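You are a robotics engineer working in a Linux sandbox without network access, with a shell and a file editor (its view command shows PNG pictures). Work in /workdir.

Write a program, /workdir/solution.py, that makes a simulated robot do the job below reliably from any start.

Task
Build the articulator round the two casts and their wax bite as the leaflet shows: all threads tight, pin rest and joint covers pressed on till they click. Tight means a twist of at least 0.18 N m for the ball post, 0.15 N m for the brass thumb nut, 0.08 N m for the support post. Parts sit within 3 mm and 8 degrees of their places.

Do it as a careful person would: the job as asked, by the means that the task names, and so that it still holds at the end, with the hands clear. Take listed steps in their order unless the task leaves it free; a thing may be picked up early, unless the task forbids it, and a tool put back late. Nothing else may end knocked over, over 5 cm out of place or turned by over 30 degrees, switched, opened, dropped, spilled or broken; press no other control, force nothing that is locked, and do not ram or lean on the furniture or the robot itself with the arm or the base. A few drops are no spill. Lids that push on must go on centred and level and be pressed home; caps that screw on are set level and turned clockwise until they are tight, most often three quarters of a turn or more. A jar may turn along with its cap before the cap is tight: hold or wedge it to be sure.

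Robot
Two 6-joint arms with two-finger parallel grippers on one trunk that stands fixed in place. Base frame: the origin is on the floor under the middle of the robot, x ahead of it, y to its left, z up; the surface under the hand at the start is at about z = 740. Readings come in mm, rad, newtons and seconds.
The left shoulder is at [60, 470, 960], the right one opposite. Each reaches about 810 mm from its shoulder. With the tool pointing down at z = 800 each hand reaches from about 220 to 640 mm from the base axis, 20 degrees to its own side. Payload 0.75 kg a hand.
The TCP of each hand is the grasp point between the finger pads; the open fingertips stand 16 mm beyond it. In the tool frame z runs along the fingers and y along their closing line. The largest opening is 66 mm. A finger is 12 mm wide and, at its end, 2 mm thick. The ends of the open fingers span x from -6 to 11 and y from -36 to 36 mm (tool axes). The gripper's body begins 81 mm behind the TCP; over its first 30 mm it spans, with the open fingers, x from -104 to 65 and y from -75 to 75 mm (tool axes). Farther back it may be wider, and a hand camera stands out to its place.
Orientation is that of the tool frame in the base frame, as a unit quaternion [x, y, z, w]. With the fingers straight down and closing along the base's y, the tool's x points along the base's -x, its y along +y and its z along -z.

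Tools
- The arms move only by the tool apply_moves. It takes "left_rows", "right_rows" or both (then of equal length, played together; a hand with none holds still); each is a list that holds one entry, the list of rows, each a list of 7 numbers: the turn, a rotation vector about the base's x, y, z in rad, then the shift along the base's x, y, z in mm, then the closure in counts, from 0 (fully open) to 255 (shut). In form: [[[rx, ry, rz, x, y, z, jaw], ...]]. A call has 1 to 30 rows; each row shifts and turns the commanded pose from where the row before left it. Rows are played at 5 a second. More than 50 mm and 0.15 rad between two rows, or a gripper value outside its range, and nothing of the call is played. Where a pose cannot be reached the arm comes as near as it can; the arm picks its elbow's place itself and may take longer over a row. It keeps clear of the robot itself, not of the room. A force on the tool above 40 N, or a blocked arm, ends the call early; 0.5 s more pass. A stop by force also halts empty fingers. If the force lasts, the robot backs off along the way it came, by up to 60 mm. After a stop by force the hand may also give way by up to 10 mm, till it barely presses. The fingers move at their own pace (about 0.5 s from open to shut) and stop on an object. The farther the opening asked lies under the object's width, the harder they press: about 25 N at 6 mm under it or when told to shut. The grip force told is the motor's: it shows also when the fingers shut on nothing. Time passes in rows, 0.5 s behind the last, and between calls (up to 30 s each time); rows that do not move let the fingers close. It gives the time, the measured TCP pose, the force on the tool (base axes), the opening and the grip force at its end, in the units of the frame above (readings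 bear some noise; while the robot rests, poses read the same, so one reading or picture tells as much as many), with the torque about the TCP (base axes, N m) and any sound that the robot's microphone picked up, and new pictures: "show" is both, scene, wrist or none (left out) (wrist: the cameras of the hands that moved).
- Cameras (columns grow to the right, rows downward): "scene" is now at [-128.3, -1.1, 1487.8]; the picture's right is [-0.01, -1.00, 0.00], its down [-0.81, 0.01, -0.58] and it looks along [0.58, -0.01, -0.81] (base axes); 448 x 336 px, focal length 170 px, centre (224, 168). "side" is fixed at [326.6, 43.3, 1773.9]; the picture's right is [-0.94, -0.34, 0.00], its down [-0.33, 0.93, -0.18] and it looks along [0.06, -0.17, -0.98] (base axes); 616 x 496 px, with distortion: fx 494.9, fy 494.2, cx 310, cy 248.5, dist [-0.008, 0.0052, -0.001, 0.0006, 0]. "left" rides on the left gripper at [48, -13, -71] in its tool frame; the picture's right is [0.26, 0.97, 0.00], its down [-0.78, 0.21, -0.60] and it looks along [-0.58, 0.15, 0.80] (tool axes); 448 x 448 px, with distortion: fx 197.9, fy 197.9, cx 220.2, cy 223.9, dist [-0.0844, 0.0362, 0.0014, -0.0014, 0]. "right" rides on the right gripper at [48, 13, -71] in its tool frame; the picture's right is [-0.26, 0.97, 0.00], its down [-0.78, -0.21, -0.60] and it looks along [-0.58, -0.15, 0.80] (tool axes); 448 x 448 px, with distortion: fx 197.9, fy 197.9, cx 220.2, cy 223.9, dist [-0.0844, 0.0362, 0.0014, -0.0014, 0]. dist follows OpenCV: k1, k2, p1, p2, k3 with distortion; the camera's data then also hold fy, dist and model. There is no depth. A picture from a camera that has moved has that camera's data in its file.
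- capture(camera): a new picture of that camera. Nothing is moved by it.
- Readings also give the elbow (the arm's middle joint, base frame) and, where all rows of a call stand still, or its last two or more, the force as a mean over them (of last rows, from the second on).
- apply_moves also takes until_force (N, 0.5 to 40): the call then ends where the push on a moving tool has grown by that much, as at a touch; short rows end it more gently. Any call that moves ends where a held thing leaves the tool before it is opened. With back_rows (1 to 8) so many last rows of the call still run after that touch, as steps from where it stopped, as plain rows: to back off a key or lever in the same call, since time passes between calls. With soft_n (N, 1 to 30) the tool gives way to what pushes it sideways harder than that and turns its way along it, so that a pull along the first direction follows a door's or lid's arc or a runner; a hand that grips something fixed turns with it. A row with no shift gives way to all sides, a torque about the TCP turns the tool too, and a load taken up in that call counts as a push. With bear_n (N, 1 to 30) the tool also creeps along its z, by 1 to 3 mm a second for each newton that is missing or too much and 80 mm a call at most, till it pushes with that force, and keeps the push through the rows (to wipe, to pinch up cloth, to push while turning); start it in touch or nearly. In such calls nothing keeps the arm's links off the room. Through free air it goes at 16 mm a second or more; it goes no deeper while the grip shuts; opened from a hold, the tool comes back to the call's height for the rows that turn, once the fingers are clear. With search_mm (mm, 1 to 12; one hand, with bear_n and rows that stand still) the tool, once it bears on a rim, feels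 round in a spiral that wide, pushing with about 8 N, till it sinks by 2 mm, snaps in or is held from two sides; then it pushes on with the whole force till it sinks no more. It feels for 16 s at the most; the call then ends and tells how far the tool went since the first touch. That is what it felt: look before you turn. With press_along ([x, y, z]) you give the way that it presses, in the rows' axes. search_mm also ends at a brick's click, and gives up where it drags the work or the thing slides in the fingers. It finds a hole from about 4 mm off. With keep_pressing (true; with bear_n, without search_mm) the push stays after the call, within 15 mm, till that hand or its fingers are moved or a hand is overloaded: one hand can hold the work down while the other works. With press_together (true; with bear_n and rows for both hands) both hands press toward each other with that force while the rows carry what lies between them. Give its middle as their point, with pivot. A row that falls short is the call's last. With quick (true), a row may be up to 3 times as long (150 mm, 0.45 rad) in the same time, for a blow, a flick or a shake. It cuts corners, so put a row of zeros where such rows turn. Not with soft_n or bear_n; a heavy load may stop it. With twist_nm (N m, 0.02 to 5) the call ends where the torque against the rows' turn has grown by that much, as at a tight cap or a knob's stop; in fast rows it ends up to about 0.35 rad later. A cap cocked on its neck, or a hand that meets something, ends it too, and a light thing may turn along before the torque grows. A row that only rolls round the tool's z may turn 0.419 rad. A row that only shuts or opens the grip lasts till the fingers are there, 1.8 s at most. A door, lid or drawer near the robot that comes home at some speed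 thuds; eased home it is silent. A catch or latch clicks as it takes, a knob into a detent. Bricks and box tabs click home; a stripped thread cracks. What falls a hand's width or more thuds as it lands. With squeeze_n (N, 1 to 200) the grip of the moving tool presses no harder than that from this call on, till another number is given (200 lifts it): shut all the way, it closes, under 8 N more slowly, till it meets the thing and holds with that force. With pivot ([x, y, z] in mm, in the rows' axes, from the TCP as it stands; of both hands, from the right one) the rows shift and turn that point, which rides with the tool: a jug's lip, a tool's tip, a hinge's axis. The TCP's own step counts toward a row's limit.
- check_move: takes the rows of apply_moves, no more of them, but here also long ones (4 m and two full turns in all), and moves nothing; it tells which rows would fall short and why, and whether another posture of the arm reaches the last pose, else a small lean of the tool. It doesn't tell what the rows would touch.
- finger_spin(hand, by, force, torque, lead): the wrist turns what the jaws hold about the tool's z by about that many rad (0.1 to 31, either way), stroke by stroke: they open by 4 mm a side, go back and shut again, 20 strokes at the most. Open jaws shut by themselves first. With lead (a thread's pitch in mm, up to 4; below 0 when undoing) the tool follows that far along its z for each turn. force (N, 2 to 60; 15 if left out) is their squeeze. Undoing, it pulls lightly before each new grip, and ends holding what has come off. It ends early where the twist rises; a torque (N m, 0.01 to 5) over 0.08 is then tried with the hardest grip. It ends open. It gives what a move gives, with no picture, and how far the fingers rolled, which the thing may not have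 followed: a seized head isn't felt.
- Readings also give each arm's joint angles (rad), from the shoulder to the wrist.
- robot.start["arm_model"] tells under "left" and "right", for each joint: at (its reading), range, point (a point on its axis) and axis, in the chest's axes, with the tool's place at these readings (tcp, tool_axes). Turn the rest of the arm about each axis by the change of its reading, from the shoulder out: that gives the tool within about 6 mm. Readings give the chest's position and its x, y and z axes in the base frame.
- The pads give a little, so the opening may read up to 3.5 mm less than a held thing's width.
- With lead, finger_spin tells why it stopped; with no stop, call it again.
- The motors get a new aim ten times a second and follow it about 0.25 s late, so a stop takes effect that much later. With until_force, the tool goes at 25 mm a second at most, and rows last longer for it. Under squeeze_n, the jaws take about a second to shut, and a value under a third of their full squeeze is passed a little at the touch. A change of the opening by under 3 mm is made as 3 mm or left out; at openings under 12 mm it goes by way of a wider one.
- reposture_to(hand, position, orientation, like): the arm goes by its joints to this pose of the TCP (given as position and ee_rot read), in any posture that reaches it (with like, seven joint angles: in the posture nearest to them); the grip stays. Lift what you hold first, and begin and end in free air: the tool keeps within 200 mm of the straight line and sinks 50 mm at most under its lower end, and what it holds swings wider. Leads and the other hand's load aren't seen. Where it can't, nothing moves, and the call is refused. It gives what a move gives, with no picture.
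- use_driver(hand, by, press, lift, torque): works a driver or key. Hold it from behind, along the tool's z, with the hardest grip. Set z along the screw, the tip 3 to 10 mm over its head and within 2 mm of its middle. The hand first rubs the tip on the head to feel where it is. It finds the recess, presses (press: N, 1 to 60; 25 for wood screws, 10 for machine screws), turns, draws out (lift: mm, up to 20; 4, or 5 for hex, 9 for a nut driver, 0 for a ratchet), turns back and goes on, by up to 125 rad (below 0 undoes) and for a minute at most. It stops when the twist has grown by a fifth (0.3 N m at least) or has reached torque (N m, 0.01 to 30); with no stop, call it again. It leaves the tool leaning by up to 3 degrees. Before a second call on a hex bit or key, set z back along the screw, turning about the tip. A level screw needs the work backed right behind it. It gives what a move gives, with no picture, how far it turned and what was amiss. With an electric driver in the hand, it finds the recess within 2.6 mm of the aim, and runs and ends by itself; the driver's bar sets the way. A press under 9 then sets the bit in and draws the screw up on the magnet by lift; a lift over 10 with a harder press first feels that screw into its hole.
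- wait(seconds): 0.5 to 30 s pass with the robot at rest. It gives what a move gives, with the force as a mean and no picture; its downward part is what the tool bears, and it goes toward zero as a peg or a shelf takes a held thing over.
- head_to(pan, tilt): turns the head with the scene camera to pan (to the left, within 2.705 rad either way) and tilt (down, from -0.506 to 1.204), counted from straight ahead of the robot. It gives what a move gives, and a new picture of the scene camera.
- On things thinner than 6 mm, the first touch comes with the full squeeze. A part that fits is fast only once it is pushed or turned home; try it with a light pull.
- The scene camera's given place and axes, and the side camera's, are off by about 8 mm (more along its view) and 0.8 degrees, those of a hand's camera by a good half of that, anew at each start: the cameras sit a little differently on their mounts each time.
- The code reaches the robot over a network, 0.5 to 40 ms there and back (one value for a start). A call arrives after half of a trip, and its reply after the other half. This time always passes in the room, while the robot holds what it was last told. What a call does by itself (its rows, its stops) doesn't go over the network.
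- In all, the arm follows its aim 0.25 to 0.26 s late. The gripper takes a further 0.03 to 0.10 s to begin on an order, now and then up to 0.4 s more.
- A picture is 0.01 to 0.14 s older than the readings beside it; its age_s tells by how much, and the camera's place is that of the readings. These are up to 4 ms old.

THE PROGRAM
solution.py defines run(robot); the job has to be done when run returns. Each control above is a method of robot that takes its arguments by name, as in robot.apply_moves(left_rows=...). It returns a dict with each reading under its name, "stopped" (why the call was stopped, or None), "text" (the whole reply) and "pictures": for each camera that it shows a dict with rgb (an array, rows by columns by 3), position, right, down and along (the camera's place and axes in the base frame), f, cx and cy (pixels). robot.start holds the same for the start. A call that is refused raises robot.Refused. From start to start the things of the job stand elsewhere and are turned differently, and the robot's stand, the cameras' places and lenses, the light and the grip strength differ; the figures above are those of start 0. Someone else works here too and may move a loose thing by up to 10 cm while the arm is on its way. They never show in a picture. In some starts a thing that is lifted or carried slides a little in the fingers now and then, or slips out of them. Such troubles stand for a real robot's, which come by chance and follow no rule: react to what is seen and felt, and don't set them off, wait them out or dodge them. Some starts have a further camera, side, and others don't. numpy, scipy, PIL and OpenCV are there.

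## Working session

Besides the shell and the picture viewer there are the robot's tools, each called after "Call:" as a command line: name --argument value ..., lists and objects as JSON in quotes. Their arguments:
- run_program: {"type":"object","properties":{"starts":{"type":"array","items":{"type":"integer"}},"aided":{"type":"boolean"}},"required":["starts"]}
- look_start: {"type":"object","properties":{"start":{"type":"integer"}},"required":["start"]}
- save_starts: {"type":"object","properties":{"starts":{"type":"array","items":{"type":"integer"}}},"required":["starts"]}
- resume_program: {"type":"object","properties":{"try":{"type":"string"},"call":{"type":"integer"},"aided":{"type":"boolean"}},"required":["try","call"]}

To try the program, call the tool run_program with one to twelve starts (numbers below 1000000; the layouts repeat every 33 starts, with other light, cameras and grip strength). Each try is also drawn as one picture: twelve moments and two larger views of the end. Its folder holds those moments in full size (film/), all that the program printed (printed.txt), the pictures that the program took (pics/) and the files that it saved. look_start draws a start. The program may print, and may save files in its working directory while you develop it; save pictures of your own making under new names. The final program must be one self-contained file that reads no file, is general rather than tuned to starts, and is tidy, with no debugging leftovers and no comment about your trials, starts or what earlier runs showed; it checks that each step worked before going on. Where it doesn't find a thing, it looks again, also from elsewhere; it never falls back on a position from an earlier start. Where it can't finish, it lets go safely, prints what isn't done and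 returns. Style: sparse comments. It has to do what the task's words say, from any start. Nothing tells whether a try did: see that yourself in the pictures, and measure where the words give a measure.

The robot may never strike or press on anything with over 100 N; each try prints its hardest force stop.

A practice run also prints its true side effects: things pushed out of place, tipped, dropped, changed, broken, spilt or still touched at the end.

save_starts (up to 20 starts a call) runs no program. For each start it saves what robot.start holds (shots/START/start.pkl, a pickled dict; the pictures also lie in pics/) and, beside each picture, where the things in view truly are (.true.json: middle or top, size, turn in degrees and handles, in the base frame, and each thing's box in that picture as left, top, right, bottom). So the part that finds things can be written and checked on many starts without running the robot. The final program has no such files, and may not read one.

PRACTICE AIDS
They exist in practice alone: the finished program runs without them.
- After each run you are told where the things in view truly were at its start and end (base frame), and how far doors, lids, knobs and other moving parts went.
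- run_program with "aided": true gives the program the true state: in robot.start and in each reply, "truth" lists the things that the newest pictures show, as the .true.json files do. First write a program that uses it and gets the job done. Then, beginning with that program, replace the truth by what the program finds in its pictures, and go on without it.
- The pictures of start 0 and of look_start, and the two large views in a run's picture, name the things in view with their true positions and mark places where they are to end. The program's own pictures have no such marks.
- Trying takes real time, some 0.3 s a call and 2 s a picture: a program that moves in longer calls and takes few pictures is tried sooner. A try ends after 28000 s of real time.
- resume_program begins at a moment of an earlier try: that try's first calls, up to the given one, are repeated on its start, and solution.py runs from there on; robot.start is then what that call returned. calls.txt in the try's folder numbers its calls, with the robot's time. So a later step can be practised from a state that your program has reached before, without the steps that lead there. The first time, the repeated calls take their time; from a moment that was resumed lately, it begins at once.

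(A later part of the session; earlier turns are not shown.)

```bash
cd /workdir; cat src/j_handling.py src/k_job.py devtail.py ex5.py
```

```text
# ---------------------------------------------------------------- picking up and putting down

SURVEY = [('right', 360, -480, 0, 0), ('right', 520, -450, 0, 0), ('right', 570, -400, 0, 25), ('right', 490, -190, 0, 20),
          ('right', 400, -150, 0, 0), ('left', 390, 110, 0, 0), ('left', 500, 150, 0, 15)]
MORE_VIEWS = [('right', x, y, yaw, 10) for yaw in (-50, 50) for x, y in ((330, -400), (500, -540), (530, -330), (420, -160))]
MORE_VIEWS += [('left', x, y, -45, 20) for x, y in ((330, 0), (480, 40), (500, 260), (350, 260))]
WAX_SQUEEZE = 4


class Handling(Rig):
    def note(self, *a):
        pass

    def give_way(self, arm):
        """Parks the other arm before this one sets to work."""
        for other in self.arms.values():
            if other is not arm and other.held is None and way_length(other.pose, PARKED[other.side]) > 40:
                other.jaw = 0
                self.travel(other, PARKED[other.side], look=False)

    def complete(self):
        kinds = [body.kind for body in self.belief.bodies if not body.lost]
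        return all(kinds.count(kind) == count for kind, (count, *_) in SIGNS.items())

    def look_from(self, side, x, y, yaw, lean):
        arm = self.arms[side]
        self.give_way(arm)
        arm.jaw = 0
        self.search(self.travel(arm, pose(downward(yaw * DEG, lean * DEG), (x, y, TABLE + 210))))

    def survey(self):
        for side in ('right', 'left'):
            arm = self.arms[side]
            arm.mount = fit_mount(arm.mount, [(Picture(self.reply['pictures'][side]), arm.width)])
        self.search(self.look(self.arms['right']))
        for view in SURVEY:
            self.look_from(*view)
        for view in MORE_VIEWS:
            if not self.complete():
                self.look_from(*view)
        self.bench = cv2.morphologyEx(np.uint8(self.bench), cv2.MORPH_CLOSE, np.ones((13, 13)), borderValue=0) > 0
        if not self.complete():
            raise Trouble('some parts were not found')

    def locate(self, body):
        """Looks round until a lost part is found again, beginning near its last place."""
        near = sorted(SURVEY + MORE_VIEWS, key=lambda view: np.linalg.norm(body.pose[:2, 3] - view[1:3]))
        for view in near:
            if body.lost and self.arms[view[0]].held is None:
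                self.look_from(*view)
        if body.lost:
            raise Trouble(f'the {body.kind} was not found again')

    def pick(self, body, choose, lift=30):
        """Takes hold of a part by the plan that `choose` makes for it as it then stands."""
        for _ in range(5):
            self.locate(body)
            plan, planned = choose(), body.pose
            if plan is None:
                return None
            arm = plan.arm
            self.give_way(arm)
            arm.jaw = jaw_for(min(plan.handle.width + 16, OPEN))
            view = self.travel(arm, self.raised(arm, shift(z=40) @ planned @ plan.grip, 0))
            self.search(view)
            if body.kind in BOSSES and not body.lost:
                view.spin(body)
            self.note('hover', arm, body)
            if body.lost or way_length(planned, body.pose) > 40 or np.linalg.norm(between(planned, body.pose)[:3]) > 8:
                continue
            if self.grasp(plan, body):
                if lift:
                    self.belief.loosen(body, spread(0.1, 0.1, 0.3, 0.3))
                    self.go(arm, shift(z=lift) @ arm.pose, pace=8, last=2, look=True)
                    self.note('lifted', arm, body)
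                return plan
        raise Trouble(f'the {body.kind} could not be gripped')

    def grasp(self, plan, body):
        arm = plan.arm
        self.go(arm, shift(z=min(body.shape.height - plan.handle.tips + 5, 20)) @ body.pose @ plan.grip, look=True)
        for tolerance in (0.7, 0.9, 1.2, 1.6, 2.2):
            if body.lost:
                break
            self.go(arm, body.pose @ plan.grip, pace=6, look=True)
            miss = between(arm.pose, body.pose @ plan.grip)
            self.note('aim', arm, body, miss)
            if not body.lost and np.linalg.norm(miss[:3] * (1, 1, 0.6)) < tolerance * (1 if body.kind in SCREWED else 1.6):
                self.set_jaws(arm, 0, look=True, squeeze_n=WAX_SQUEEZE if body.kind == 'wax' else 200)
                self.belief.loosen(body, spread(0.7, 0.05, 0.15, 1.5))
                self.look(arm)
                self.note('shut', arm, body)
                if abs(arm.width + 1.5 - plan.handle.width) < 4.5:
                    self.belief.hand_over(body, arm, spread(0.05, 0.05, 0.1, 0.1))
                    arm.held = body
                    return True
                self.set_jaws(arm, min(plan.handle.width + 16, OPEN))
                break
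        self.go(arm, shift(z=40) @ arm.pose, last=4, look=True)
        return False

    def tool_for(self, body, goal, height=0.0):
        return shift(z=height) @ goal @ inv(body.local)

    def release(self, arm, onto, rise=45):
        """Opens the hand, rises and looks at what it has left there."""
        body, arm.held = arm.held, None
        self.belief.hand_over(body, onto, spread(0.6, 1.0, 1.0, 1.5))
        if onto is Bench:
            level = pose(rot(Z * yaw_of(body.pose)), [*body.pose[:2, 3], TABLE])
            self.belief.expect(body, Bench, level, spread(9, 0.1, 0.1, 9))
        self.set_jaws(arm, min(arm.width + 12, OPEN))
        return self.go(arm, self.raised(arm, shift(z=rise) @ arm.pose, 0), last=4, look=True)

    def put_down(self, arm, goal):
        body = arm.held
        self.travel(arm, self.tool_for(body, goal, 14))
        self.go(arm, self.tool_for(body, goal, 4), pace=5, last=1)
        self.go(arm, self.tool_for(body, goal, -3), pace=2, last=2, free=False)
        self.note('down', arm, body)
        self.release(arm, Bench)
        self.note('left', arm, body)

    def tow(self, arm, way):
        """Slides the held part over the bench through these poses."""
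        body, path = arm.held, []
        for A, B in zip(way, way[1:]):
            path += self.straight(arm, self.tool_for(body, A), self.tool_for(body, B), 7, 7)
        self.belief.loosen(body, spread(1, 0.5, 0.5, 1.5))
        self.follow(arm, path, look=True, free=False)
        self.note('tow', arm, body)
        self.release(arm, Bench)

    def staging(self, body, seat, keep_clear=np.zeros((0, 2)), also=()):
        """A plan that takes a part to a free spot, from which the right arm can bring it to its seat."""
        planner, later, right = Planner(self.belief, body), Planner(self.belief, body, also=also), self.arms['right']
        picks = {arm: planner.picks(arm, body.pose) for arm in self.arms.values()}
        found = []
        for cost, spot in planner.free_spots(self.bench, keep_clear):
            if len(found) >= 8:
                break
            if np.linalg.norm((spot[:3, 3] - SHOULDER['right'])[:2]) > (560 if body.kind in SCREWED else 640):
                continue
            plans = [plan for arm in picks if (plan := planner.plan(arm, picks[arm], spot))]
            onward = plans and later.plan(right, later.picks(right, spot, body.kind in SCREWED), seat)
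            if onward:
                plan = min(plans, key=itemgetter(0))
                found.append(plan._replace(cost=cost + plan.cost + 2 * onward.cost, spin=spot @ plan.spin))
        return min(found, key=itemgetter(0), default=None)

    def stage(self, body, *arguments):
        plan = self.pick(body, lambda: self.staging(body, *arguments))
        if plan is None:
            raise Trouble(f'no free spot for the {body.kind}')
        self.put_down(plan.arm, plan.spin)


# ---------------------------------------------------------------- the job

# In the leaflet's order: the part, what guides it, its place over the base's deck and its way down once it has entered.
Step = namedtuple('Step', 'kind on seat entry')
STEPS = [Step(kind, on, shift(x, y, DECK + z), entry) for kind, on, x, y, z, entry in [
    ('rest', 'base', 0, NOSE_Y, 0, 8.5),
    ('pillar', 'base', -ROD_X, ROD_Y, 0, 93.5), ('pillar', 'base', ROD_X, ROD_Y, 0, 93.5),
    ('bar', 'base', 0, ROD_Y, 70, 23.5),
    ('ball', 'base', -ROD_X, ROD_Y, 82, 11.5), ('ball', 'base', ROD_X, ROD_Y, 82, 11.5),
    ('green', 'base', 0, 0, 0, 5), ('plaster', 'green', 0, 0, 10, 5), ('lower', 'plaster', 0, 0, 27, 5),
    ('wax', 'lower', 0, 1.5, 47, 4), ('upper', 'lower', 0, 0, 54, 4), ('plaster', 'upper', 0, 0, 78, 5),
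    ('red', 'plaster', 0, 0, 95, 5), ('arm', 'base', 0, 0, 105, 22.5),
    ('support', 'arm', 0, ROD_Y, 114.5, 9.5), ('nut', 'red', 0, 0, 114.5, 12.5), ('pin', 'arm', 0, NOSE_Y, 16, 110),
    ('cover', 'arm', -ROD_X, ROD_Y, 114.5, 6), ('cover', 'arm', ROD_X, ROD_Y, 114.5, 6)]]
TWISTS = {'ball': 0.27, 'nut': 0.23, 'support': 0.13}
CAPS = ('rest', 'cover')
PROUD = {'rest': 1.8, 'cover': 1.8, 'ball': 4.5, 'nut': 4.5, 'support': 4.5}
LEVERS = {'bar': 55, 'arm': 70, 'wax': 25, 'upper': 25, 'green': 12, 'plaster': 12, 'lower': 12, 'red': 12}
BASE_HULL = Solid('blue', mirrored([(24, -85), (72, 49), (72, 81)]), -999, 999)
FINGERTIPS = np.array([3.7, 0, 16])
THREAD_REACH, NOSE_REACH = 565, 680


def reaches(T):
    """For a base at pose T: from the right shoulder to the farthest thread, and from the left one to the nose."""
    threads = carry(T, [(-ROD_X, ROD_Y, 0), (ROD_X, ROD_Y, 0), (0, 0, 0)]) - SHOULDER['right']
    return np.hypot(*threads.T[:2]).max(), np.hypot(*(carry(T, (0, NOSE_Y, 0)) - SHOULDER['left'])[:2])


def trailer_way(start, first, length, last, axle=shift(y=57)):
    """Poses of a part that is swung by its nose, drawn straight and swung again, none of which twists the grip."""
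    way = [start]
    for swing, draw in ((first, 0), (0, length), (last, 0)):
        count = int(np.ceil(abs(swing) / 0.2 + draw / 40))
        for _ in range(count):
            way.append(way[-1] @ axle @ turn(Z, swing / count) @ shift(y=-draw / count) @ inv(axle))
    return way


class Job(Handling):
    def __init__(self, robot):
        super().__init__(robot)
        self.seated = {}

    @property
    def base(self):
        return next(body for body in self.belief.bodies if body.kind == 'base')

    def loose(self, kind=None):
        return [body for body in self.belief.bodies if body not in (self.base, *self.seated) and kind in (None, body.kind)]

    @staticmethod
    def base_gap(way, points):
        """How near each point comes to the base on its way, with more room asked round its rods at the end."""
        gaps = [(carry(inv(T), points) @ BASE_HULL.normals.T - BASE_HULL.offsets).max(1) for T in way[1:]]
        rods = carry(way[-1], [(-ROD_X, ROD_Y, 0), (ROD_X, ROD_Y, 0)])
        return np.min(gaps + [np.linalg.norm((points - rod)[:, :2], axis=1) - 40 for rod in rods], 0)

    def in_the_way(self, way):
        return [body for body in self.loose() if self.base_gap(way, carry(body.pose, body.shape.cloud[::9])).min() < 14]

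    def base_way(self):
        """The way for the base to a place in reach of both arms, that disturbs the fewest parts."""
        found = []
        for first, length, last in product(range(-20, 21, 10), range(0, 241, 20), range(-40, 11, 10)):
            way = trailer_way(self.base.pose, first * DEG, length, last * DEG)
            threads, nose = reaches(way[-1])
            cells = np.rint((carry(way[-1], BASE_HULL.corners)[:, :2] - BENCH[0]) / 10).astype(int)
            if threads < THREAD_REACH - 12 and nose < NOSE_REACH - 20 and self.bench[cells[:, 0], cells[:, 1]].all():
                blocking = sum(1 if body.kind == 'ball' else 2 for body in self.in_the_way(way))
                found.append((blocking + max(nose - 590, 0) / 50 + length / 300 + (abs(first) + abs(last)) / 80, way))
        if not found:
            raise Trouble('no place for the base')
        return min(found, key=itemgetter(0))[1]

    def place_base(self):
        """Draws the base by its pin rest to where the right arm can stand upright over every thread."""
        base, rest, right = self.base, next(iter(self.seated)), self.arms['right']
        grid = np.pad(BENCH_GRID.reshape(-1, 2), ((0, 0), (0, 1)))
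        while (np.array(reaches(base.pose)) > (THREAD_REACH, NOSE_REACH)).any():
            way = self.base_way()
            self.note('base goal', None, None, way[-1][:2, 3], yaw_of(way[-1]) / DEG, [b.kind for b in self.in_the_way(way)])
            while blocking := self.in_the_way(way):
                seat = way[-1] @ next(step.seat for step in STEPS if step.kind == blocking[0].kind)
                self.stage(blocking[0], seat, grid[self.base_gap(way, grid) < 14, :2], [carry(way[-1], base.shape.cloud)])

            def choose():
                planner = Planner(self.belief, rest)
                return planner.plan(right, planner.picks(right, rest.pose), way[-1] @ rest.local)

            if self.pick(rest, choose, lift=0) is None:
                raise Trouble('the base is out of reach')
            self.belief.hand_over(rest, base, spread())
            self.belief.hand_over(base, right, spread())
            right.held = base
            self.tow(right, [base.pose] + way[1:])

    def fetch(self, step):
        """Takes the part for a step in hand, by way of a free spot where no grip suits both ends."""
        arm = self.arms['left' if step.kind == 'pin' else 'right']
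        body = min(self.loose(step.kind), key=lambda body: np.linalg.norm(body.pose[:3, 3] - SHOULDER[arm.side]))

        def choose():
            planner = Planner(self.belief, body)
            picks = planner.picks(arm, body.pose, step.kind in SCREWED)
            return planner.plan(arm, picks, self.base.pose @ step.seat, step.entry + 20)

        for _ in range(3):
            plan = self.pick(body, choose, lift=45)
            if plan:
                return plan
            self.stage(body, self.base.pose @ step.seat)
        raise Trouble(f'the {step.kind} is out of reach')

    def goal(self, step, spin):
        """Where the part belongs, going by where the part that guides it has come to sit."""
        if step.on == 'base':
            return self.base.pose @ step.seat @ spin
        guide = [body for body in self.seated if body.kind == step.on][-1]
        return guide.pose @ inv(self.seated[guide]) @ step.seat @ spin

    def offset(self, body, goal):
        """How far the part is off its goal: sideways at its worst point, and upward."""
        miss = between(goal, body.pose)
        return np.linalg.norm(miss[:2]) + abs(miss[5]) * LEVERS.get(body.kind, 0), miss[2]

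    def insert(self, arm, step, spin):
        """Lets the held part down onto its seat in short steps. Where it catches, it is lifted and aimed anew."""
        body, ledge, proud = arm.held, step.entry, PROUD.get(step.kind, 0)

        def go(height, **options):
            self.go(arm, self.tool_for(body, self.goal(step, spin), height), **options)
            self.note('over' if options.get('look') else 'in', arm, body, *self.offset(body, self.goal(step, spin)), float(height))
            return self.offset(body, self.goal(step, spin))

        self.travel(arm, self.tool_for(body, self.goal(step, spin), ledge + 18))
        for _ in range(12):
            free = ledge > step.entry - 4
            for tolerance in (0.5, 0.6, 0.7, 0.85, 1.0, 1.3)[:None if free else 2]:
                aside, height = go(ledge + 5, pace=5, look=True, free=free)
                if aside < tolerance:
                    break
            for depth in (ledge - 3.5, ledge - 7, *np.arange(ledge - 13, -9, -8)):
                depth = max(depth, proud - 3.5)
                _, height = go(depth, pace=1.5 if depth > ledge - 14 else 3, last=1.5, free=False)
                if height < proud + 1.8:
                    return
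                if height > depth + 3.4:
                    break
            ledge = step.entry if height > step.entry - 4 else height
            self.belief.loosen(body, spread(0.3, 0.3, 1, 1))
            self.belief.loosen(self.base, spread(0.3, 0, 0, 0.2))
            go(ledge + 9 if ledge == step.entry else ledge + 4, pace=5, last=2, free=False)
        raise Trouble(f'the {step.kind} would not go on')

    def roll(self, arm, q, angle, **options):
        """Rolls the wrist to this joint angle, with the other joints at q."""
        self.sync(arm)
        return self.play(arm, arm.rows_for([np.r_[q[:5], angle]], arm.jaw) + self.still(arm, 2), **options)

    def screw(self, arm, step, spin):
        body, q = arm.held, arm.q
        self.belief.hand_over(body, self.base, spread(0.3, 3, 0.5, 0))
        arm.held = None
        handle = HANDLES[step.kind]

        def say(tag):
            r = self.reply
            lag = None if arm.command is None else 1000 * (joints_for(arm.side, arm.command) - arm.q)[5]
            self.note(tag, arm, body, 'q5', arm.q[5], 'lag', lag, 'Tz', float(r['right_ft_torque'][2]), r['right_grasp_force'])
            self.note('   ', None, self.base)

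        for _ in range(8):
            done = not self.roll(arm, q, 2.75, twist_nm=0.1)
            say('stroke')
            if done:
                break
            self.set_jaws(arm, handle.width + 10)
            T = pose(downward(yaw_of(arm.pose @ turn(Y, np.pi))), carry(self.goal(step, spin), (0, 0, handle.tips + 17.5)))
            q = arm.joints_at(T)
            self.roll(arm, q, -2.75)
            self.set_jaws(arm, 0)
            say('regrip')
        self.set_jaws(arm, handle.width + 10)
        self.roll(arm, q, 0)
        self.set_jaws(arm, 0)
        for angle in (0.01, 0.02, 0.03, 0.04, 0.06, 0.08, 0.1, 0.14, 0.2, 0.3):
            self.roll(arm, q, angle)
            say('tighten')
        arm.held = body

    def press_home(self, arm, body):
        """Presses on a cap with shut fingertips, harder and harder, till it clicks."""
        R = downward(yaw_of(arm.pose @ turn(Y, np.pi)))

        def tool(height):
            return pose(R, carry(body.pose, (0, 0, body.shape.height + height)) - R @ FINGERTIPS)

        self.set_jaws(arm, 0)
        for height in (12, 4):
            self.go(arm, tool(height), look=True)
        self.go(arm, tool(-4), pace=1.5, last=1.5, free=False)
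        for force in (6, 12, 17, 22, 26, 29):
            if 'heard' in self.reply['text'] or self.reply['stopped']:
                break
            self.push(arm, arm.q, force)
            self.note('push', arm, body, force, between(tool(0), arm.pose)[:3])
        clicked = 'heard' in self.reply['text']
        self.push(arm, arm.q, 0, rows=3)
        self.belief.loosen(body, spread(0, 2))
        self.go(arm, shift(z=25) @ arm.pose, last=4)
        self.set_jaws(arm, 45, look=True)
        self.look(arm)
        return clicked

    def fit(self, step):
        plan = self.fetch(step)
        arm, body = plan.arm, plan.arm.held
        self.insert(arm, step, plan.spin)
        if step.kind in TWISTS:
            self.screw(arm, step, plan.spin)
        self.release(arm, self.base)
        if step.kind in CAPS:
            self.press_home(arm, body)
        self.note('SEATED', arm, body, *self.offset(body, self.goal(step, plan.spin)))
        self.seated[body] = step.seat @ plan.spin
        self.belief.expect(body, self.base, self.seated[body], spread(0.6, 3, 0.3, 2))

import pickle, os, sys, glob, time as _time, traceback
np.set_printoptions(precision=1,suppress=True,linewidth=250)
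KIND={'articulator base':'base','pillar':'pillar','cross bar':'bar','green mounting plate':'green','plaster block':'plaster','lower cast':'lower','wax bite':'wax','upper cast':'upper','red mounting plate':'red','upper arm':'arm','guide pin':'pin','ball post':'ball','pin rest':'rest'}
def truth_pose(x):
    k=KIND[x['name']];s=SHAPES[k];R=rot(Z*x['yaw']*DEG);m=(s.low+s.high)/2
    return k,pose(R,np.array(x['centre'])-R@m),x['tilt'],x['foot_top_z']
class Logged:
    def __init__(s,robot):
        s._r=robot;s.start=robot.start;s.Refused=robot.Refused;s.log=[('start',{},s.slim(robot.start))];s.n=0;s.truth={};s.file=open('dev.txt','w',buffering=1)
    @staticmethod
    def slim(o):
        o=dict(o);o['pictures']={k:{**p,'rgb':None} for k,p in o.get('pictures',{}).items()};return o
    def __getattr__(s,name):
        f=getattr(s._r,name)
        def call(**kw):
            s.n+=1
            o=f(**kw);s.log.append((name,kw,s.slim(o)))
            extra=[l for l in o['text'].split('\n') if not l.startswith(('time','left','right','chest','head','stops so far','stopped'))]
            if o.get('stopped') or extra: print(f'  #{s.n} {name}',{k:v for k,v in kw.items() if 'rows' not in k},'STOP',o.get('stopped'),extra,file=s.file)
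            if o.get('truth'): s.truth=[truth_pose(x) for x in o['truth'] if x['name'] in KIND];s.raw=o['truth']
            return o
        return call
def dev_note(self,tag,arm=None,body=None,*a):
    r=self.robot;txt=f'#{r.n} {self.reply["time"]:.0f}s {tag}'
    if body is not None:
        base=self.base.pose;L=inv(base)@body.pose if np.linalg.norm(between(base,body.pose)[:2])<100 and body.kind!='base' else None
        txt+=f' {body.kind} fit {body.fit if body.fit is None else round(body.fit,2)}'
        T=body.pose if L is None else L
        txt+=f' {"W" if L is None else "B"}{T[:3,3]} y{yaw_of(T)/DEG:.1f} t{tilt_of(T)/DEG:.1f}'
        c=[x for x in r.truth if x[0]==body.kind];tb=[x for x in r.truth if x[0]=='base']
        if c and r.log[-1][2].get('truth'):
            x=min(c,key=lambda x:np.linalg.norm(between(x[1],body.pose)[:3]));T=x[1] if L is None or not tb else inv(tb[0][1])@x[1]
            txt+=f' TRUE{T[:3,3]} y{yaw_of(T)/DEG:.0f} t{x[2]}'
    if arm is not None: txt+=f' {arm.side[0]} w{arm.width:.1f} lean{tilt_of(arm.pose)/DEG:.0f} F{arm.force.round()}'
    print(txt,*[np.round(v,2) if isinstance(v,(float,np.ndarray)) else v for v in a],file=r.file)
Handling.note=dev_note
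def freeze(job):
    B=job.belief;idx={id(m):i for i,m in enumerate(B.arms+B.bodies)};ref=lambda m:None if m is None else -1 if m is Bench else idx[id(m)]
    return dict(P=B.P.copy(),arms=[{**{k:(v.copy() if isinstance(v,np.ndarray) else v) for k,v in vars(a).items()},'held':ref(a.held)} for a in B.arms],
        bodies=[{**{k:v for k,v in vars(b).items() if k!='shape'},'parent':ref(b.parent)} for b in B.bodies],bench=job.bench.copy(),seated=[(ref(b),T) for b,T in job.seated.items()],n=job.robot.n)
def thaw(job,d):
    B=job.belief;B.P=d['P'].copy();B.bodies=[Body(b['kind'],b['local']) for b in d['bodies']];M=B.arms+B.bodies;ref=lambda i:None if i is None else Bench if i<0 else M[i]
    for a,v in zip(B.arms,d['arms']): vars(a).update({k:(x.copy() if isinstance(x,np.ndarray) else x) for k,x in v.items()});a.held=ref(v['held'])
    for b,v in zip(B.bodies,d['bodies']): vars(b).update(v);b.parent=ref(v['parent'])
    job.bench=d['bench'];job.seated={ref(x[0]):x[1] for x in d['seated'] if isinstance(x,tuple)}
def checkpoint(job,tag):
    pickle.dump((tag,freeze(job)),open(f'ck_{job.reply["time"]:.1f}_{job.reply["right_position"][0]:.1f}.pkl','wb'));print(f'CHECKPOINT {tag} call {job.robot.n}',file=job.robot.file)
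def resumed(job):
    if job.reply['time']==0: return None
    fs=sorted(glob.glob(f'/workdir/runs/*/ck_{job.reply["time"]:.1f}_*.pkl'))
    c=[pickle.load(open(f,'rb')) for f in fs]
    tag,d=min(c,key=lambda x:np.linalg.norm(x[1]['arms'][1]['reading'][:3,3]-job.reply['right_position']))
    thaw(job,d);job.robot.n=d['n'];return tag
_look=Rig.look
def dev_look(self,arm):
    try: st=freeze(self)
    except Exception: st=None
    v=_look(self,arm);LOOKS.append((self.robot.n,arm.side,st,{k:x for k,x in vars(v.picture).items() if k not in('rgb','soft')}));return v
LOOKS=[];Rig.look=dev_look
def run(robot):
    robot=Logged(robot)
    try: main(robot)
    except Exception: traceback.print_exc(file=robot.file);print(traceback.format_exc()[-300:])
    finally:
        pickle.dump(robot.log,open('log.pkl','wb'))
        for l in LOOKS:
            if l[2]: l[2]['P']=l[2]['P'].astype(np.float32);l[2]['bench']=None
        pickle.dump(LOOKS,open('looks.pkl','wb'))
UPTO=6
def main(robot):
    job=Job(robot);tag=resumed(job)
    if tag is None:
        job.survey();checkpoint(job,'surveyed')
    while len(job.seated)<UPTO:
        if job.seated and (np.array(reaches(job.base.pose)) > (THREAD_REACH, NOSE_REACH)).any():
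            job.place_base();checkpoint(job,'based')
        job.fit(STEPS[len(job.seated)]);checkpoint(job,f'step {len(job.seated)}')
```

```bash
cd /workdir; cat src/f_belief.py src/h_planner.py
```

```text
# ---------------------------------------------------------------- what is where

TABLE = 740.0


def spread(lateral=0.0, height=0.0, tilt=0.0, spin=0.0):
    """Standard deviations of a pose, from mm and degrees."""
    return np.array([lateral, lateral, height, tilt * DEG, tilt * DEG, spin * DEG])


class Bench:
    pose = np.eye(4)

    @staticmethod
    def twist(size):
        return np.zeros((6, size))


class Body:
    """A part, placed in the frame of what carries it: the bench, a hand or the base."""

    def __init__(self, kind, local):
        self.kind, self.shape, self.local = kind, SHAPES[kind], local
        self.parent, self.slot, self.fit, self.lost = Bench, None, None, False

    @property
    def pose(self):
        return self.parent.pose @ self.local

    def correct(self, step):
        self.local = moved(self.local, step)

    def twist(self, size):
        G = self.parent.twist(size)
        G[:, self.slot] += lever(self.pose[:3, 3]) @ both_axes(self.parent.pose[:3, :3])
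        return G


class Belief:
    """One Kalman filter over the arms' errors and the poses of all parts."""

    def __init__(self, arms):
        self.arms, self.bodies, self.P = arms, [], np.zeros((0, 0))
        for arm in arms:
            self.grow(arm, arm.prior())

    def grow(self, member, covariance):
        n = len(self.P)
        self.P = np.pad(self.P, (0, len(covariance)))
        member.slot = np.arange(n, len(self.P))
        self.P[n:, n:] = covariance

    def add(self, body, sigma):
        self.grow(body, np.diag(sigma ** 2))
        self.bodies.append(body)

    def remove(self, body):
        self.bodies.remove(body)
        self.P = np.delete(np.delete(self.P, body.slot, 0), body.slot, 1)
        for other in self.bodies:
            other.slot = other.slot - 6 * (other.slot[0] > body.slot[0])

    def replace(self, body, newer):
        """The body takes over the pose and the certainty of a newer sighting of it."""
        body.slot, newer.slot = newer.slot, body.slot
        body.parent, body.local, body.fit, body.lost = newer.parent, newer.local, newer.fit, False
        self.remove(newer)

    def state(self):
        return [arm.error.copy() for arm in self.arms], [body.local for body in self.bodies], self.P.copy()

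    def restore(self, state):
        for arm, error in zip(self.arms, state[0]):
            arm.error = error.copy()
        for body, local in zip(self.bodies, state[1]):
            body.local = local
        self.P = state[2].copy()

    def correct(self, step):
        for member in self.arms + self.bodies:
            member.correct(step[member.slot])

    def loosen(self, body, sigma):
        self.P[body.slot, body.slot] += sigma ** 2

    def reset(self, body, parent, local, sigma):
        body.parent, body.local = parent, local
        self.P[body.slot], self.P[:, body.slot] = 0, 0
        self.loosen(body, sigma)

    def relative(self, body, other, axes=None):
        """How the body moves against the other with each entry, about its origin, in the other's axes."""
        G = body.twist(len(self.P)) - other.twist(len(self.P))
        return both_axes((other.pose if axes is None else axes)[:3, :3].T) @ lever(-body.pose[:3, 3]) @ G

    def hand_over(self, body, parent, sigma):
        F = np.eye(len(self.P))
        F[body.slot] = self.relative(body, parent)
        body.local, body.parent = inv(parent.pose) @ body.pose, parent
        self.P = F @ self.P @ F.T
        self.loosen(body, sigma)

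    def fade(self, arm, before):
        """Lets an arm's local error go stale by the way it has come since joint angles `before`."""
        keep = np.exp(-np.linalg.norm((arm.q - before) * [1, 1, 1, 1, 1, 0.5]) / 0.6 - 0.01)
        local = arm.slot[arm.LOCAL]
        arm.error[arm.LOCAL] *= keep
        self.P[local] *= keep
        self.P[:, local] *= keep
        self.P[local, local] += (1 - keep ** 2) * LOCAL_SPREAD ** 2

    def update(self, H, miss, sigma):
        gain = self.P @ H.T @ np.linalg.inv(H @ self.P @ H.T + np.diag(np.square(sigma)))
        self.correct(gain @ miss)
        self.P -= gain @ H @ self.P
        self.P = (self.P + self.P.T) / 2

    def expect(self, body, other, local, sigma):
        """Takes it as known that the body has about this pose in the other's frame."""
        self.update(self.relative(body, other), between(inv(other.pose) @ body.pose, local), sigma)


class View:
    """One wrist picture, to which the belief is fitted."""
    FLOOR = np.diag(spread(0.08, 0.15, 0.15, 0.1) ** 2)

    def __init__(self, belief, arm, picture):
        self.belief, self.arm, self.picture = belief, arm, picture

    @property
    def camera(self):
        return self.arm.pose @ self.arm.mount

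    def scene(self, also=()):
        """Shapes and their poses in the camera's frame: the bodies, in which lost ones are void, then the hands."""
        eye = inv(self.camera)
        scene = [(VOID if body.lost and body not in also else body.shape, eye @ body.pose) for body in self.belief.bodies]
        for arm in self.belief.arms:
            T = eye @ arm.pose
            scene += [(FINGERS[sign], T @ shift(y=sign * arm.width / 2)) for sign in FINGERS]
            scene += [(PALM, T)] * (arm is not self.arm)
        return scene

    def edges(self, bodies):
        return Edges(self.picture, self.scene(bodies), [self.belief.bodies.index(body) for body in bodies])

    def in_sight(self, body):
        corners = carry(inv(self.camera) @ body.pose, body.shape.corners[::7])
        return (self.picture.inside(self.picture.project(corners)) & (corners[:, 2] < 480)).mean() > 0.25

    def align(self, body):
        """Pulls the belief to the best whole-pixel match of one body, where it is too vague for the edge fit."""
        camera = self.camera
        origin = carry(inv(camera), body.pose[:3, 3])
        middle = carry(inv(camera) @ body.pose, (body.shape.low + body.shape.high) / 2)
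        slope = (self.picture.project(middle + 0.01 * np.eye(3)) - self.picture.project(middle)).T / 0.01
        H = slope @ lever(origin - middle)[:3] @ self.belief.relative(body, self.arm, camera)
        S = H @ self.belief.P @ H.T + np.eye(2)
        if np.trace(S) < 7:
            return
        edges = self.edges([body])
        if len(edges.owner) < 12:
            return
        reach = int(min(3.5 * np.sqrt(np.trace(S)), 45))
        stride = 1 + (reach > 16)
        shifts = np.mgrid[-reach:reach + 1:stride, -reach:reach + 1:stride].reshape(2, -1).T
        away = ((shifts @ np.linalg.inv(S)) * shifts).sum(1)
        shifts, away = shifts[away < 16], away[away < 16]
        score = edges.search(shifts) - 0.01 * away
        if score.max() > 0.4:
            self.belief.update(H, shifts[score.argmax()], np.full(2, 1 + body.shape.high[0] / middle[2] * 5))

    def settle(self, bodies, rounds):
        """Iterated update from the bodies' edges. Sets each body's `fit`: the share of its outline found."""
        belief, total = self.belief, np.zeros(len(self.belief.P))
        P, n = belief.P, 6 * len(bodies)
        for round_left in reversed(range(rounds)):
            camera = self.camera
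            H = np.vstack([belief.relative(body, self.arm, camera) for body in bodies])
            S = H @ belief.P @ H.T
            if round_left == rounds - 1:
                vague = S
            edges = self.edges(bodies)
            member = np.array([belief.bodies.index(body) for body in bodies])[:, None] == edges.owner
            which = member.argmax(0)
            origins = carry(inv(camera), [body.pose[:3, 3] for body in bodies])

            def slopes(plane):
                g = plane / edges.point[:, 2:]
                return np.c_[g, np.cross(edges.point - origins[which], g)]

            J = slopes(np.c_[edges.normal, -(edges.normal * edges.point[:, :2]).sum(1) / edges.point[:, 2]]
                       * self.picture.focal[0])
            blocks = np.array([vague[k:k + 6, k:k + 6] for k in range(0, n, 6)])
            sigma = np.sqrt(np.maximum(np.einsum('ni,nij,nj->n', J, blocks[which], J), 0))
            reach = np.clip(2.5 * sigma + 1.2, 1.6, 7)
            edges.measure(reach)
            J, miss = slopes(edges.plane), -(edges.plane * edges.point).sum(1) / edges.point[:, 2]
            trust = edges.found * edges.strength * np.where(edges.known, 1, 0.3) / 0.3 ** 2
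            trust = trust / (1 + (member @ edges.found) / 80)[which]
            rest, done = miss, H @ total
            for scale in (reach / 2, reach / 4 + 0.2, reach / 8 + 0.35, 0.5):
                A, b = np.zeros((n, n)), np.zeros(n)
                weight = trust / (1 + (rest / scale) ** 2) ** 1.5
                for k, own in enumerate(member):
                    at = slice(6 * k, 6 * k + 6)
                    A[at, at], b[at] = self.information(J[own], miss[own], weight[own])
                inverse = np.linalg.inv(np.eye(n) + A @ S)
                pull = inverse @ (b + A @ done)
                rest = miss - (J * (S @ pull - done).reshape(-1, 6)[which]).sum(1)
            step = P @ H.T @ pull
            belief.correct(step - total)
            total, vague = step, (S - S @ inverse @ A @ S) * 4 + vague * 0.15
        P = P - P @ H.T @ inverse @ A @ H @ P
        belief.P = (P + P.T) / 2
        good = edges.found & (np.abs(rest) < 1) & (edges.strength > 0.45)
        counts = np.where(edges.known, 1, 0.3)
        for body, own in zip(bodies, member):
            body.fit = (good * counts)[own].sum() / counts[own].sum() if counts[own].sum() > 8 else None

    def information(self, J, miss, weight):
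        """Normal equations of one body's edges, less what blur and model errors could explain."""
        total = weight.sum() + 0.25 ** -2
        swell = weight @ J
        A = J.T @ (J * weight[:, None]) - np.outer(swell, swell) / total
        b = J.T @ (weight * miss) - swell * (weight @ miss) / total
        soften = np.linalg.inv(np.eye(6) + A @ self.FLOOR)
        return soften @ A, soften @ b

    def spin(self, plate):
        """Sets the turn of a round plate from the key or boss on its top."""
        width, depth, height, contrast = BOSSES[plate.kind]
        turns = np.arange(-0.5, 0.5, 1 / 180) * PERIODS[plate.kind]
        corners, T = rectangle(1, 1), inv(self.camera) @ plate.pose
        rim = np.vstack([a + np.outer(np.linspace(0.05, 0.95, n), b - a) for a, b, n in
                         zip(corners, np.roll(corners, -1, 0), 2 * [int(depth), int(width)])])
        scores = 0
        for margin in (-2.5, 2.5):
            ring = np.c_[rim * (width + margin, depth + margin), np.full(len(rim), height)]
            pixels = self.picture.project(np.array([carry(T @ turn(Z, angle), ring) for angle in turns]))
            scores = scores - np.sign(margin) * (self.picture.sample(pixels, self.picture.soft) @ contrast).mean(1)
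        H = self.belief.relative(plate, plate.parent, plate.pose)[5:]
        self.belief.P += np.outer(H[0], H[0]) * 0.5 ** 2
        self.belief.update(H, [turns[scores.argmax()]], [T[2, 3] / 60 * DEG])

    def track(self, bodies=None, rounds=3):
        """Fits the belief to the picture, leaving out bodies that aren't where they are believed to be."""
        for body in self.belief.bodies:
            body.fit = None
        bodies = [body for body in bodies or self.belief.bodies if self.in_sight(body)]
        start = self.belief.state()
        while bodies:
            for body in sorted(bodies, key=lambda body: PLAINNESS.index(body.kind)):
                self.align(body)
            self.settle(bodies, rounds)
            strays = [body for body in bodies if body.fit is not None and body.fit < 0.45]
            for body in bodies:
                body.lost = body.lost if body.fit is None else body in strays
            if not strays:
                break
            self.belief.restore(start)
            bodies = [body for body in bodies if body not in strays]

    def recover(self, body):
        """Looks for a lost body in the near surroundings, in case it was only nudged or has slid in the grip."""
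        start = self.belief.state()
        for size in (1.5, 4, 8):
            body.lost = False
            self.belief.loosen(body, size * (spread(1, 0, 0, 1.2) if body.parent is Bench else spread(0.8, 1, 2, 1)))
            self.align(body)
            self.settle([body], 6)
            body.lost = (body.fit or 0) < 0.6
            if not body.lost:
                return
            self.belief.restore(start)


PLAINNESS = ('green', 'red', 'rest', 'upper', 'lower', 'wax', 'base', 'bar', 'arm', 'plaster', 'nut', 'ball',
             'cover', 'pin', 'pillar', 'support')
VOID = Shape(hole(0.01, 0))
PERIODS = {'green': np.pi, 'red': np.pi / 2, 'bar': np.pi}
BOSSES = {'green': (23, 9.5, 14, (1, 0, 0)), 'red': (12, 12, 12.5, (0, -1, 0))}


# ---------------------------------------------------------------- choosing grips and free spots

Handle = namedtuple('Handle', 'y tips width turns')
HANDLES = {
    'rest': Handle(0, 4, 34, 1), 'pillar': Handle(0, 48, 20, 1),
    'bar': Handle(0, 3, 24, 1), 'ball': Handle(0, 5, 25.5, 1), 'green': Handle(0, 2.5, 56, 1),
    'plaster': Handle(6, 5, 58, 2), 'lower': Handle(6, 3.5, 58, 2), 'wax': Handle(10, 2.5, 58, 2),
    'upper': Handle(6, 13, 58, 2), 'red': Handle(0, 2.5, 56, 1), 'arm': Handle(28, 2.5, 27, 2),
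    'support': Handle(0, 7, 18, 1), 'nut': Handle(0, 4.5, 29.5, 1), 'pin': Handle(0, 114, 16, 1),
    'cover': Handle(0, 4.5, 25.5, 1),
}
ARM_BOSS = Handle(NOSE_Y, 12, 19.6, 24)
ROUND = ('rest', 'pillar', 'ball', 'support', 'nut', 'pin', 'cover')
SCREWED = ('ball', 'support', 'nut')
LEANS = np.array([0, 10, -10, 18, -20, 26, 33, 40, 46]) * DEG
HAND_CORNERS = np.vstack([PALM.corners, carry(shift(y=33), FINGERS[1].corners), carry(shift(y=-33), FINGERS[-1].corners)])


def spins(kind):
    """The turns that leave a part alike."""
    count = 24 if kind in ROUND else 2 if kind in ('bar', 'green', 'red') else 1
    return [turn(Z, 2 * np.pi * k / count) for k in range(count)]


def hand_clearance(T, opening, points):
    local = carry(inv(T), points)
    local = local[(np.abs(local - (-20, 0, -110)) < (115, 105, 160)).all(1)]
    folded = np.c_[local[:, 0], np.abs(local[:, 1]) - opening / 2, local[:, 2]]
    return min(FINGERS[1].distance(folded[local[:, 2] > -100]), PALM.distance(local[local[:, 2] < -30]), 30)


def behind_bench(T):
    """How far the hand reaches into the space where the leaflet leans, behind the parts."""
    corners = carry(T, HAND_CORNERS)
    return (corners[:, 0] - 0.42 * (corners[:, 2] - TABLE)).max() - max(655, T[0, 3] + 22)


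Plan = namedtuple('Plan', 'cost arm handle grip spin')


class Planner:
    """Works on the parts as they stand now, for the moving of one of them."""

    def __init__(self, belief, body, handle=None, also=()):
        self.body, self.handle = body, handle or body and HANDLES[body.kind]
        clouds = [carry(other.pose, other.shape.cloud) for other in belief.bodies
                  if other is not body and not isinstance(other.parent, Arm)]
        self.points = np.vstack([*clouds, *also, np.zeros((1, 3))])

    def cost(self, arm, T, lift):
        """What speaks against this tool pose and the way straight up from it."""
        cost = 0
        for pose_ in (T, shift(z=lift) @ T):
            q = arm.joints_at(pose_)
            if q is None or (q < JOINT_MIN).any() or (q > JOINT_MAX).any():
                return np.inf
            cost += 0.1 * q[5] ** 2 + 0.15 * q[3] ** 2 + 4 * max(0.95 - q[2], 0) + 2 * max(0.6 - q[4], 0)
        if behind_bench(T) > 0 or carry(T, PALM.corners)[:, 2].min() < TABLE + 8:
            return np.inf
        near = self.points[np.linalg.norm(self.points - T[:3, 3], axis=1) < 260]
        above = near[near[:, 2] > carry(T, (3, 0, 16))[2] + 1.5]
        opening = min(self.handle.width + 16, OPEN)
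        room = min(hand_clearance(shift(z=h) @ T, opening, above) for h in np.arange(0, lift + 30, 15))
        return np.inf if room < 3 else cost + 12 / room

    def best_spin(self, arm, T, grip, lift):
        return min(((self.cost(arm, T @ spin @ grip, lift), spin) for spin in spins(self.body.kind)), key=itemgetter(0))

    def grips(self, upright):
        """Tool poses in the part's frame, with what speaks against each."""
        kind, handle = self.body.kind, self.handle
        for lean, k in product(LEANS[:1 if upright else None], range(handle.turns)):
            R = downward(2 * np.pi * k / handle.turns + np.pi / 2 * (kind != 'bar'), lean)
            pad = np.array([0 if kind in SCREWED else 3, 0, 11])
            height = handle.tips + 5 * np.cos(lean) + 5.5 * abs(np.sin(lean))
            yield pose(R, [0, handle.y, height] - R @ pad), 4 * abs(lean) + 3 * (k and handle.turns == 2)

    def picks(self, arm, start, upright=False):
        """The grips that can be taken on the part at this pose, each with its cost and the spin that suits it."""
        found = []
        for grip, cost in self.grips(upright):
            extra, spin = self.best_spin(arm, start, grip, 40)
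            if extra < np.inf:
                found.append((cost + extra, grip, spin))
        return found

    def plan(self, arm, picks, goal, lift=40):
        """The best way to bring the part to the goal with one of these picks, or None."""
        best = Plan(np.inf, *4 * [None])
        for cost, grip, spin in picks:
            if cost < best.cost:
                extra, goal_spin = self.best_spin(arm, goal, grip, lift)
                if cost + extra < best.cost:
                    best = Plan(cost + extra, arm, self.handle, spin @ grip, goal_spin @ inv(spin))
        return best if best.arm else None

    def free_spots(self, bench, keep_clear):
        """Poses on bare bench that leave room round the part, with a cost for being cramped or far."""
        body, tree = self.body, cKDTree(np.vstack([self.points[:, :2], keep_clear]))
        outline = body.shape.cloud[::5] * (1, 1, 0)
        spots = []
        for yaw in yaw_of(body.pose) + np.array([0] if body.kind in ROUND else [0, -25, 25, -50, 50]) * DEG:
            offsets = carry(turn(Z, yaw), outline)[:, :2]
            for place in BENCH_GRID[::2, ::2][bench[::2, ::2]]:
                cells = np.rint((place + offsets - BENCH[0]) / 10).astype(int).clip(0, np.array(bench.shape) - 1)
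                if bench[cells[:, 0], cells[:, 1]].all():
                    room = tree.query(place + offsets)[0].min()
                    if room > 14:
                        way = np.linalg.norm(place - body.pose[:2, 3]) + 60 * abs(yaw - yaw_of(body.pose))
                        spots.append((60 / min(room, 45) + way / 150, pose(rot(Z * yaw), [*place, TABLE])))
        return sorted(spots, key=lambda spot: spot[0])
```

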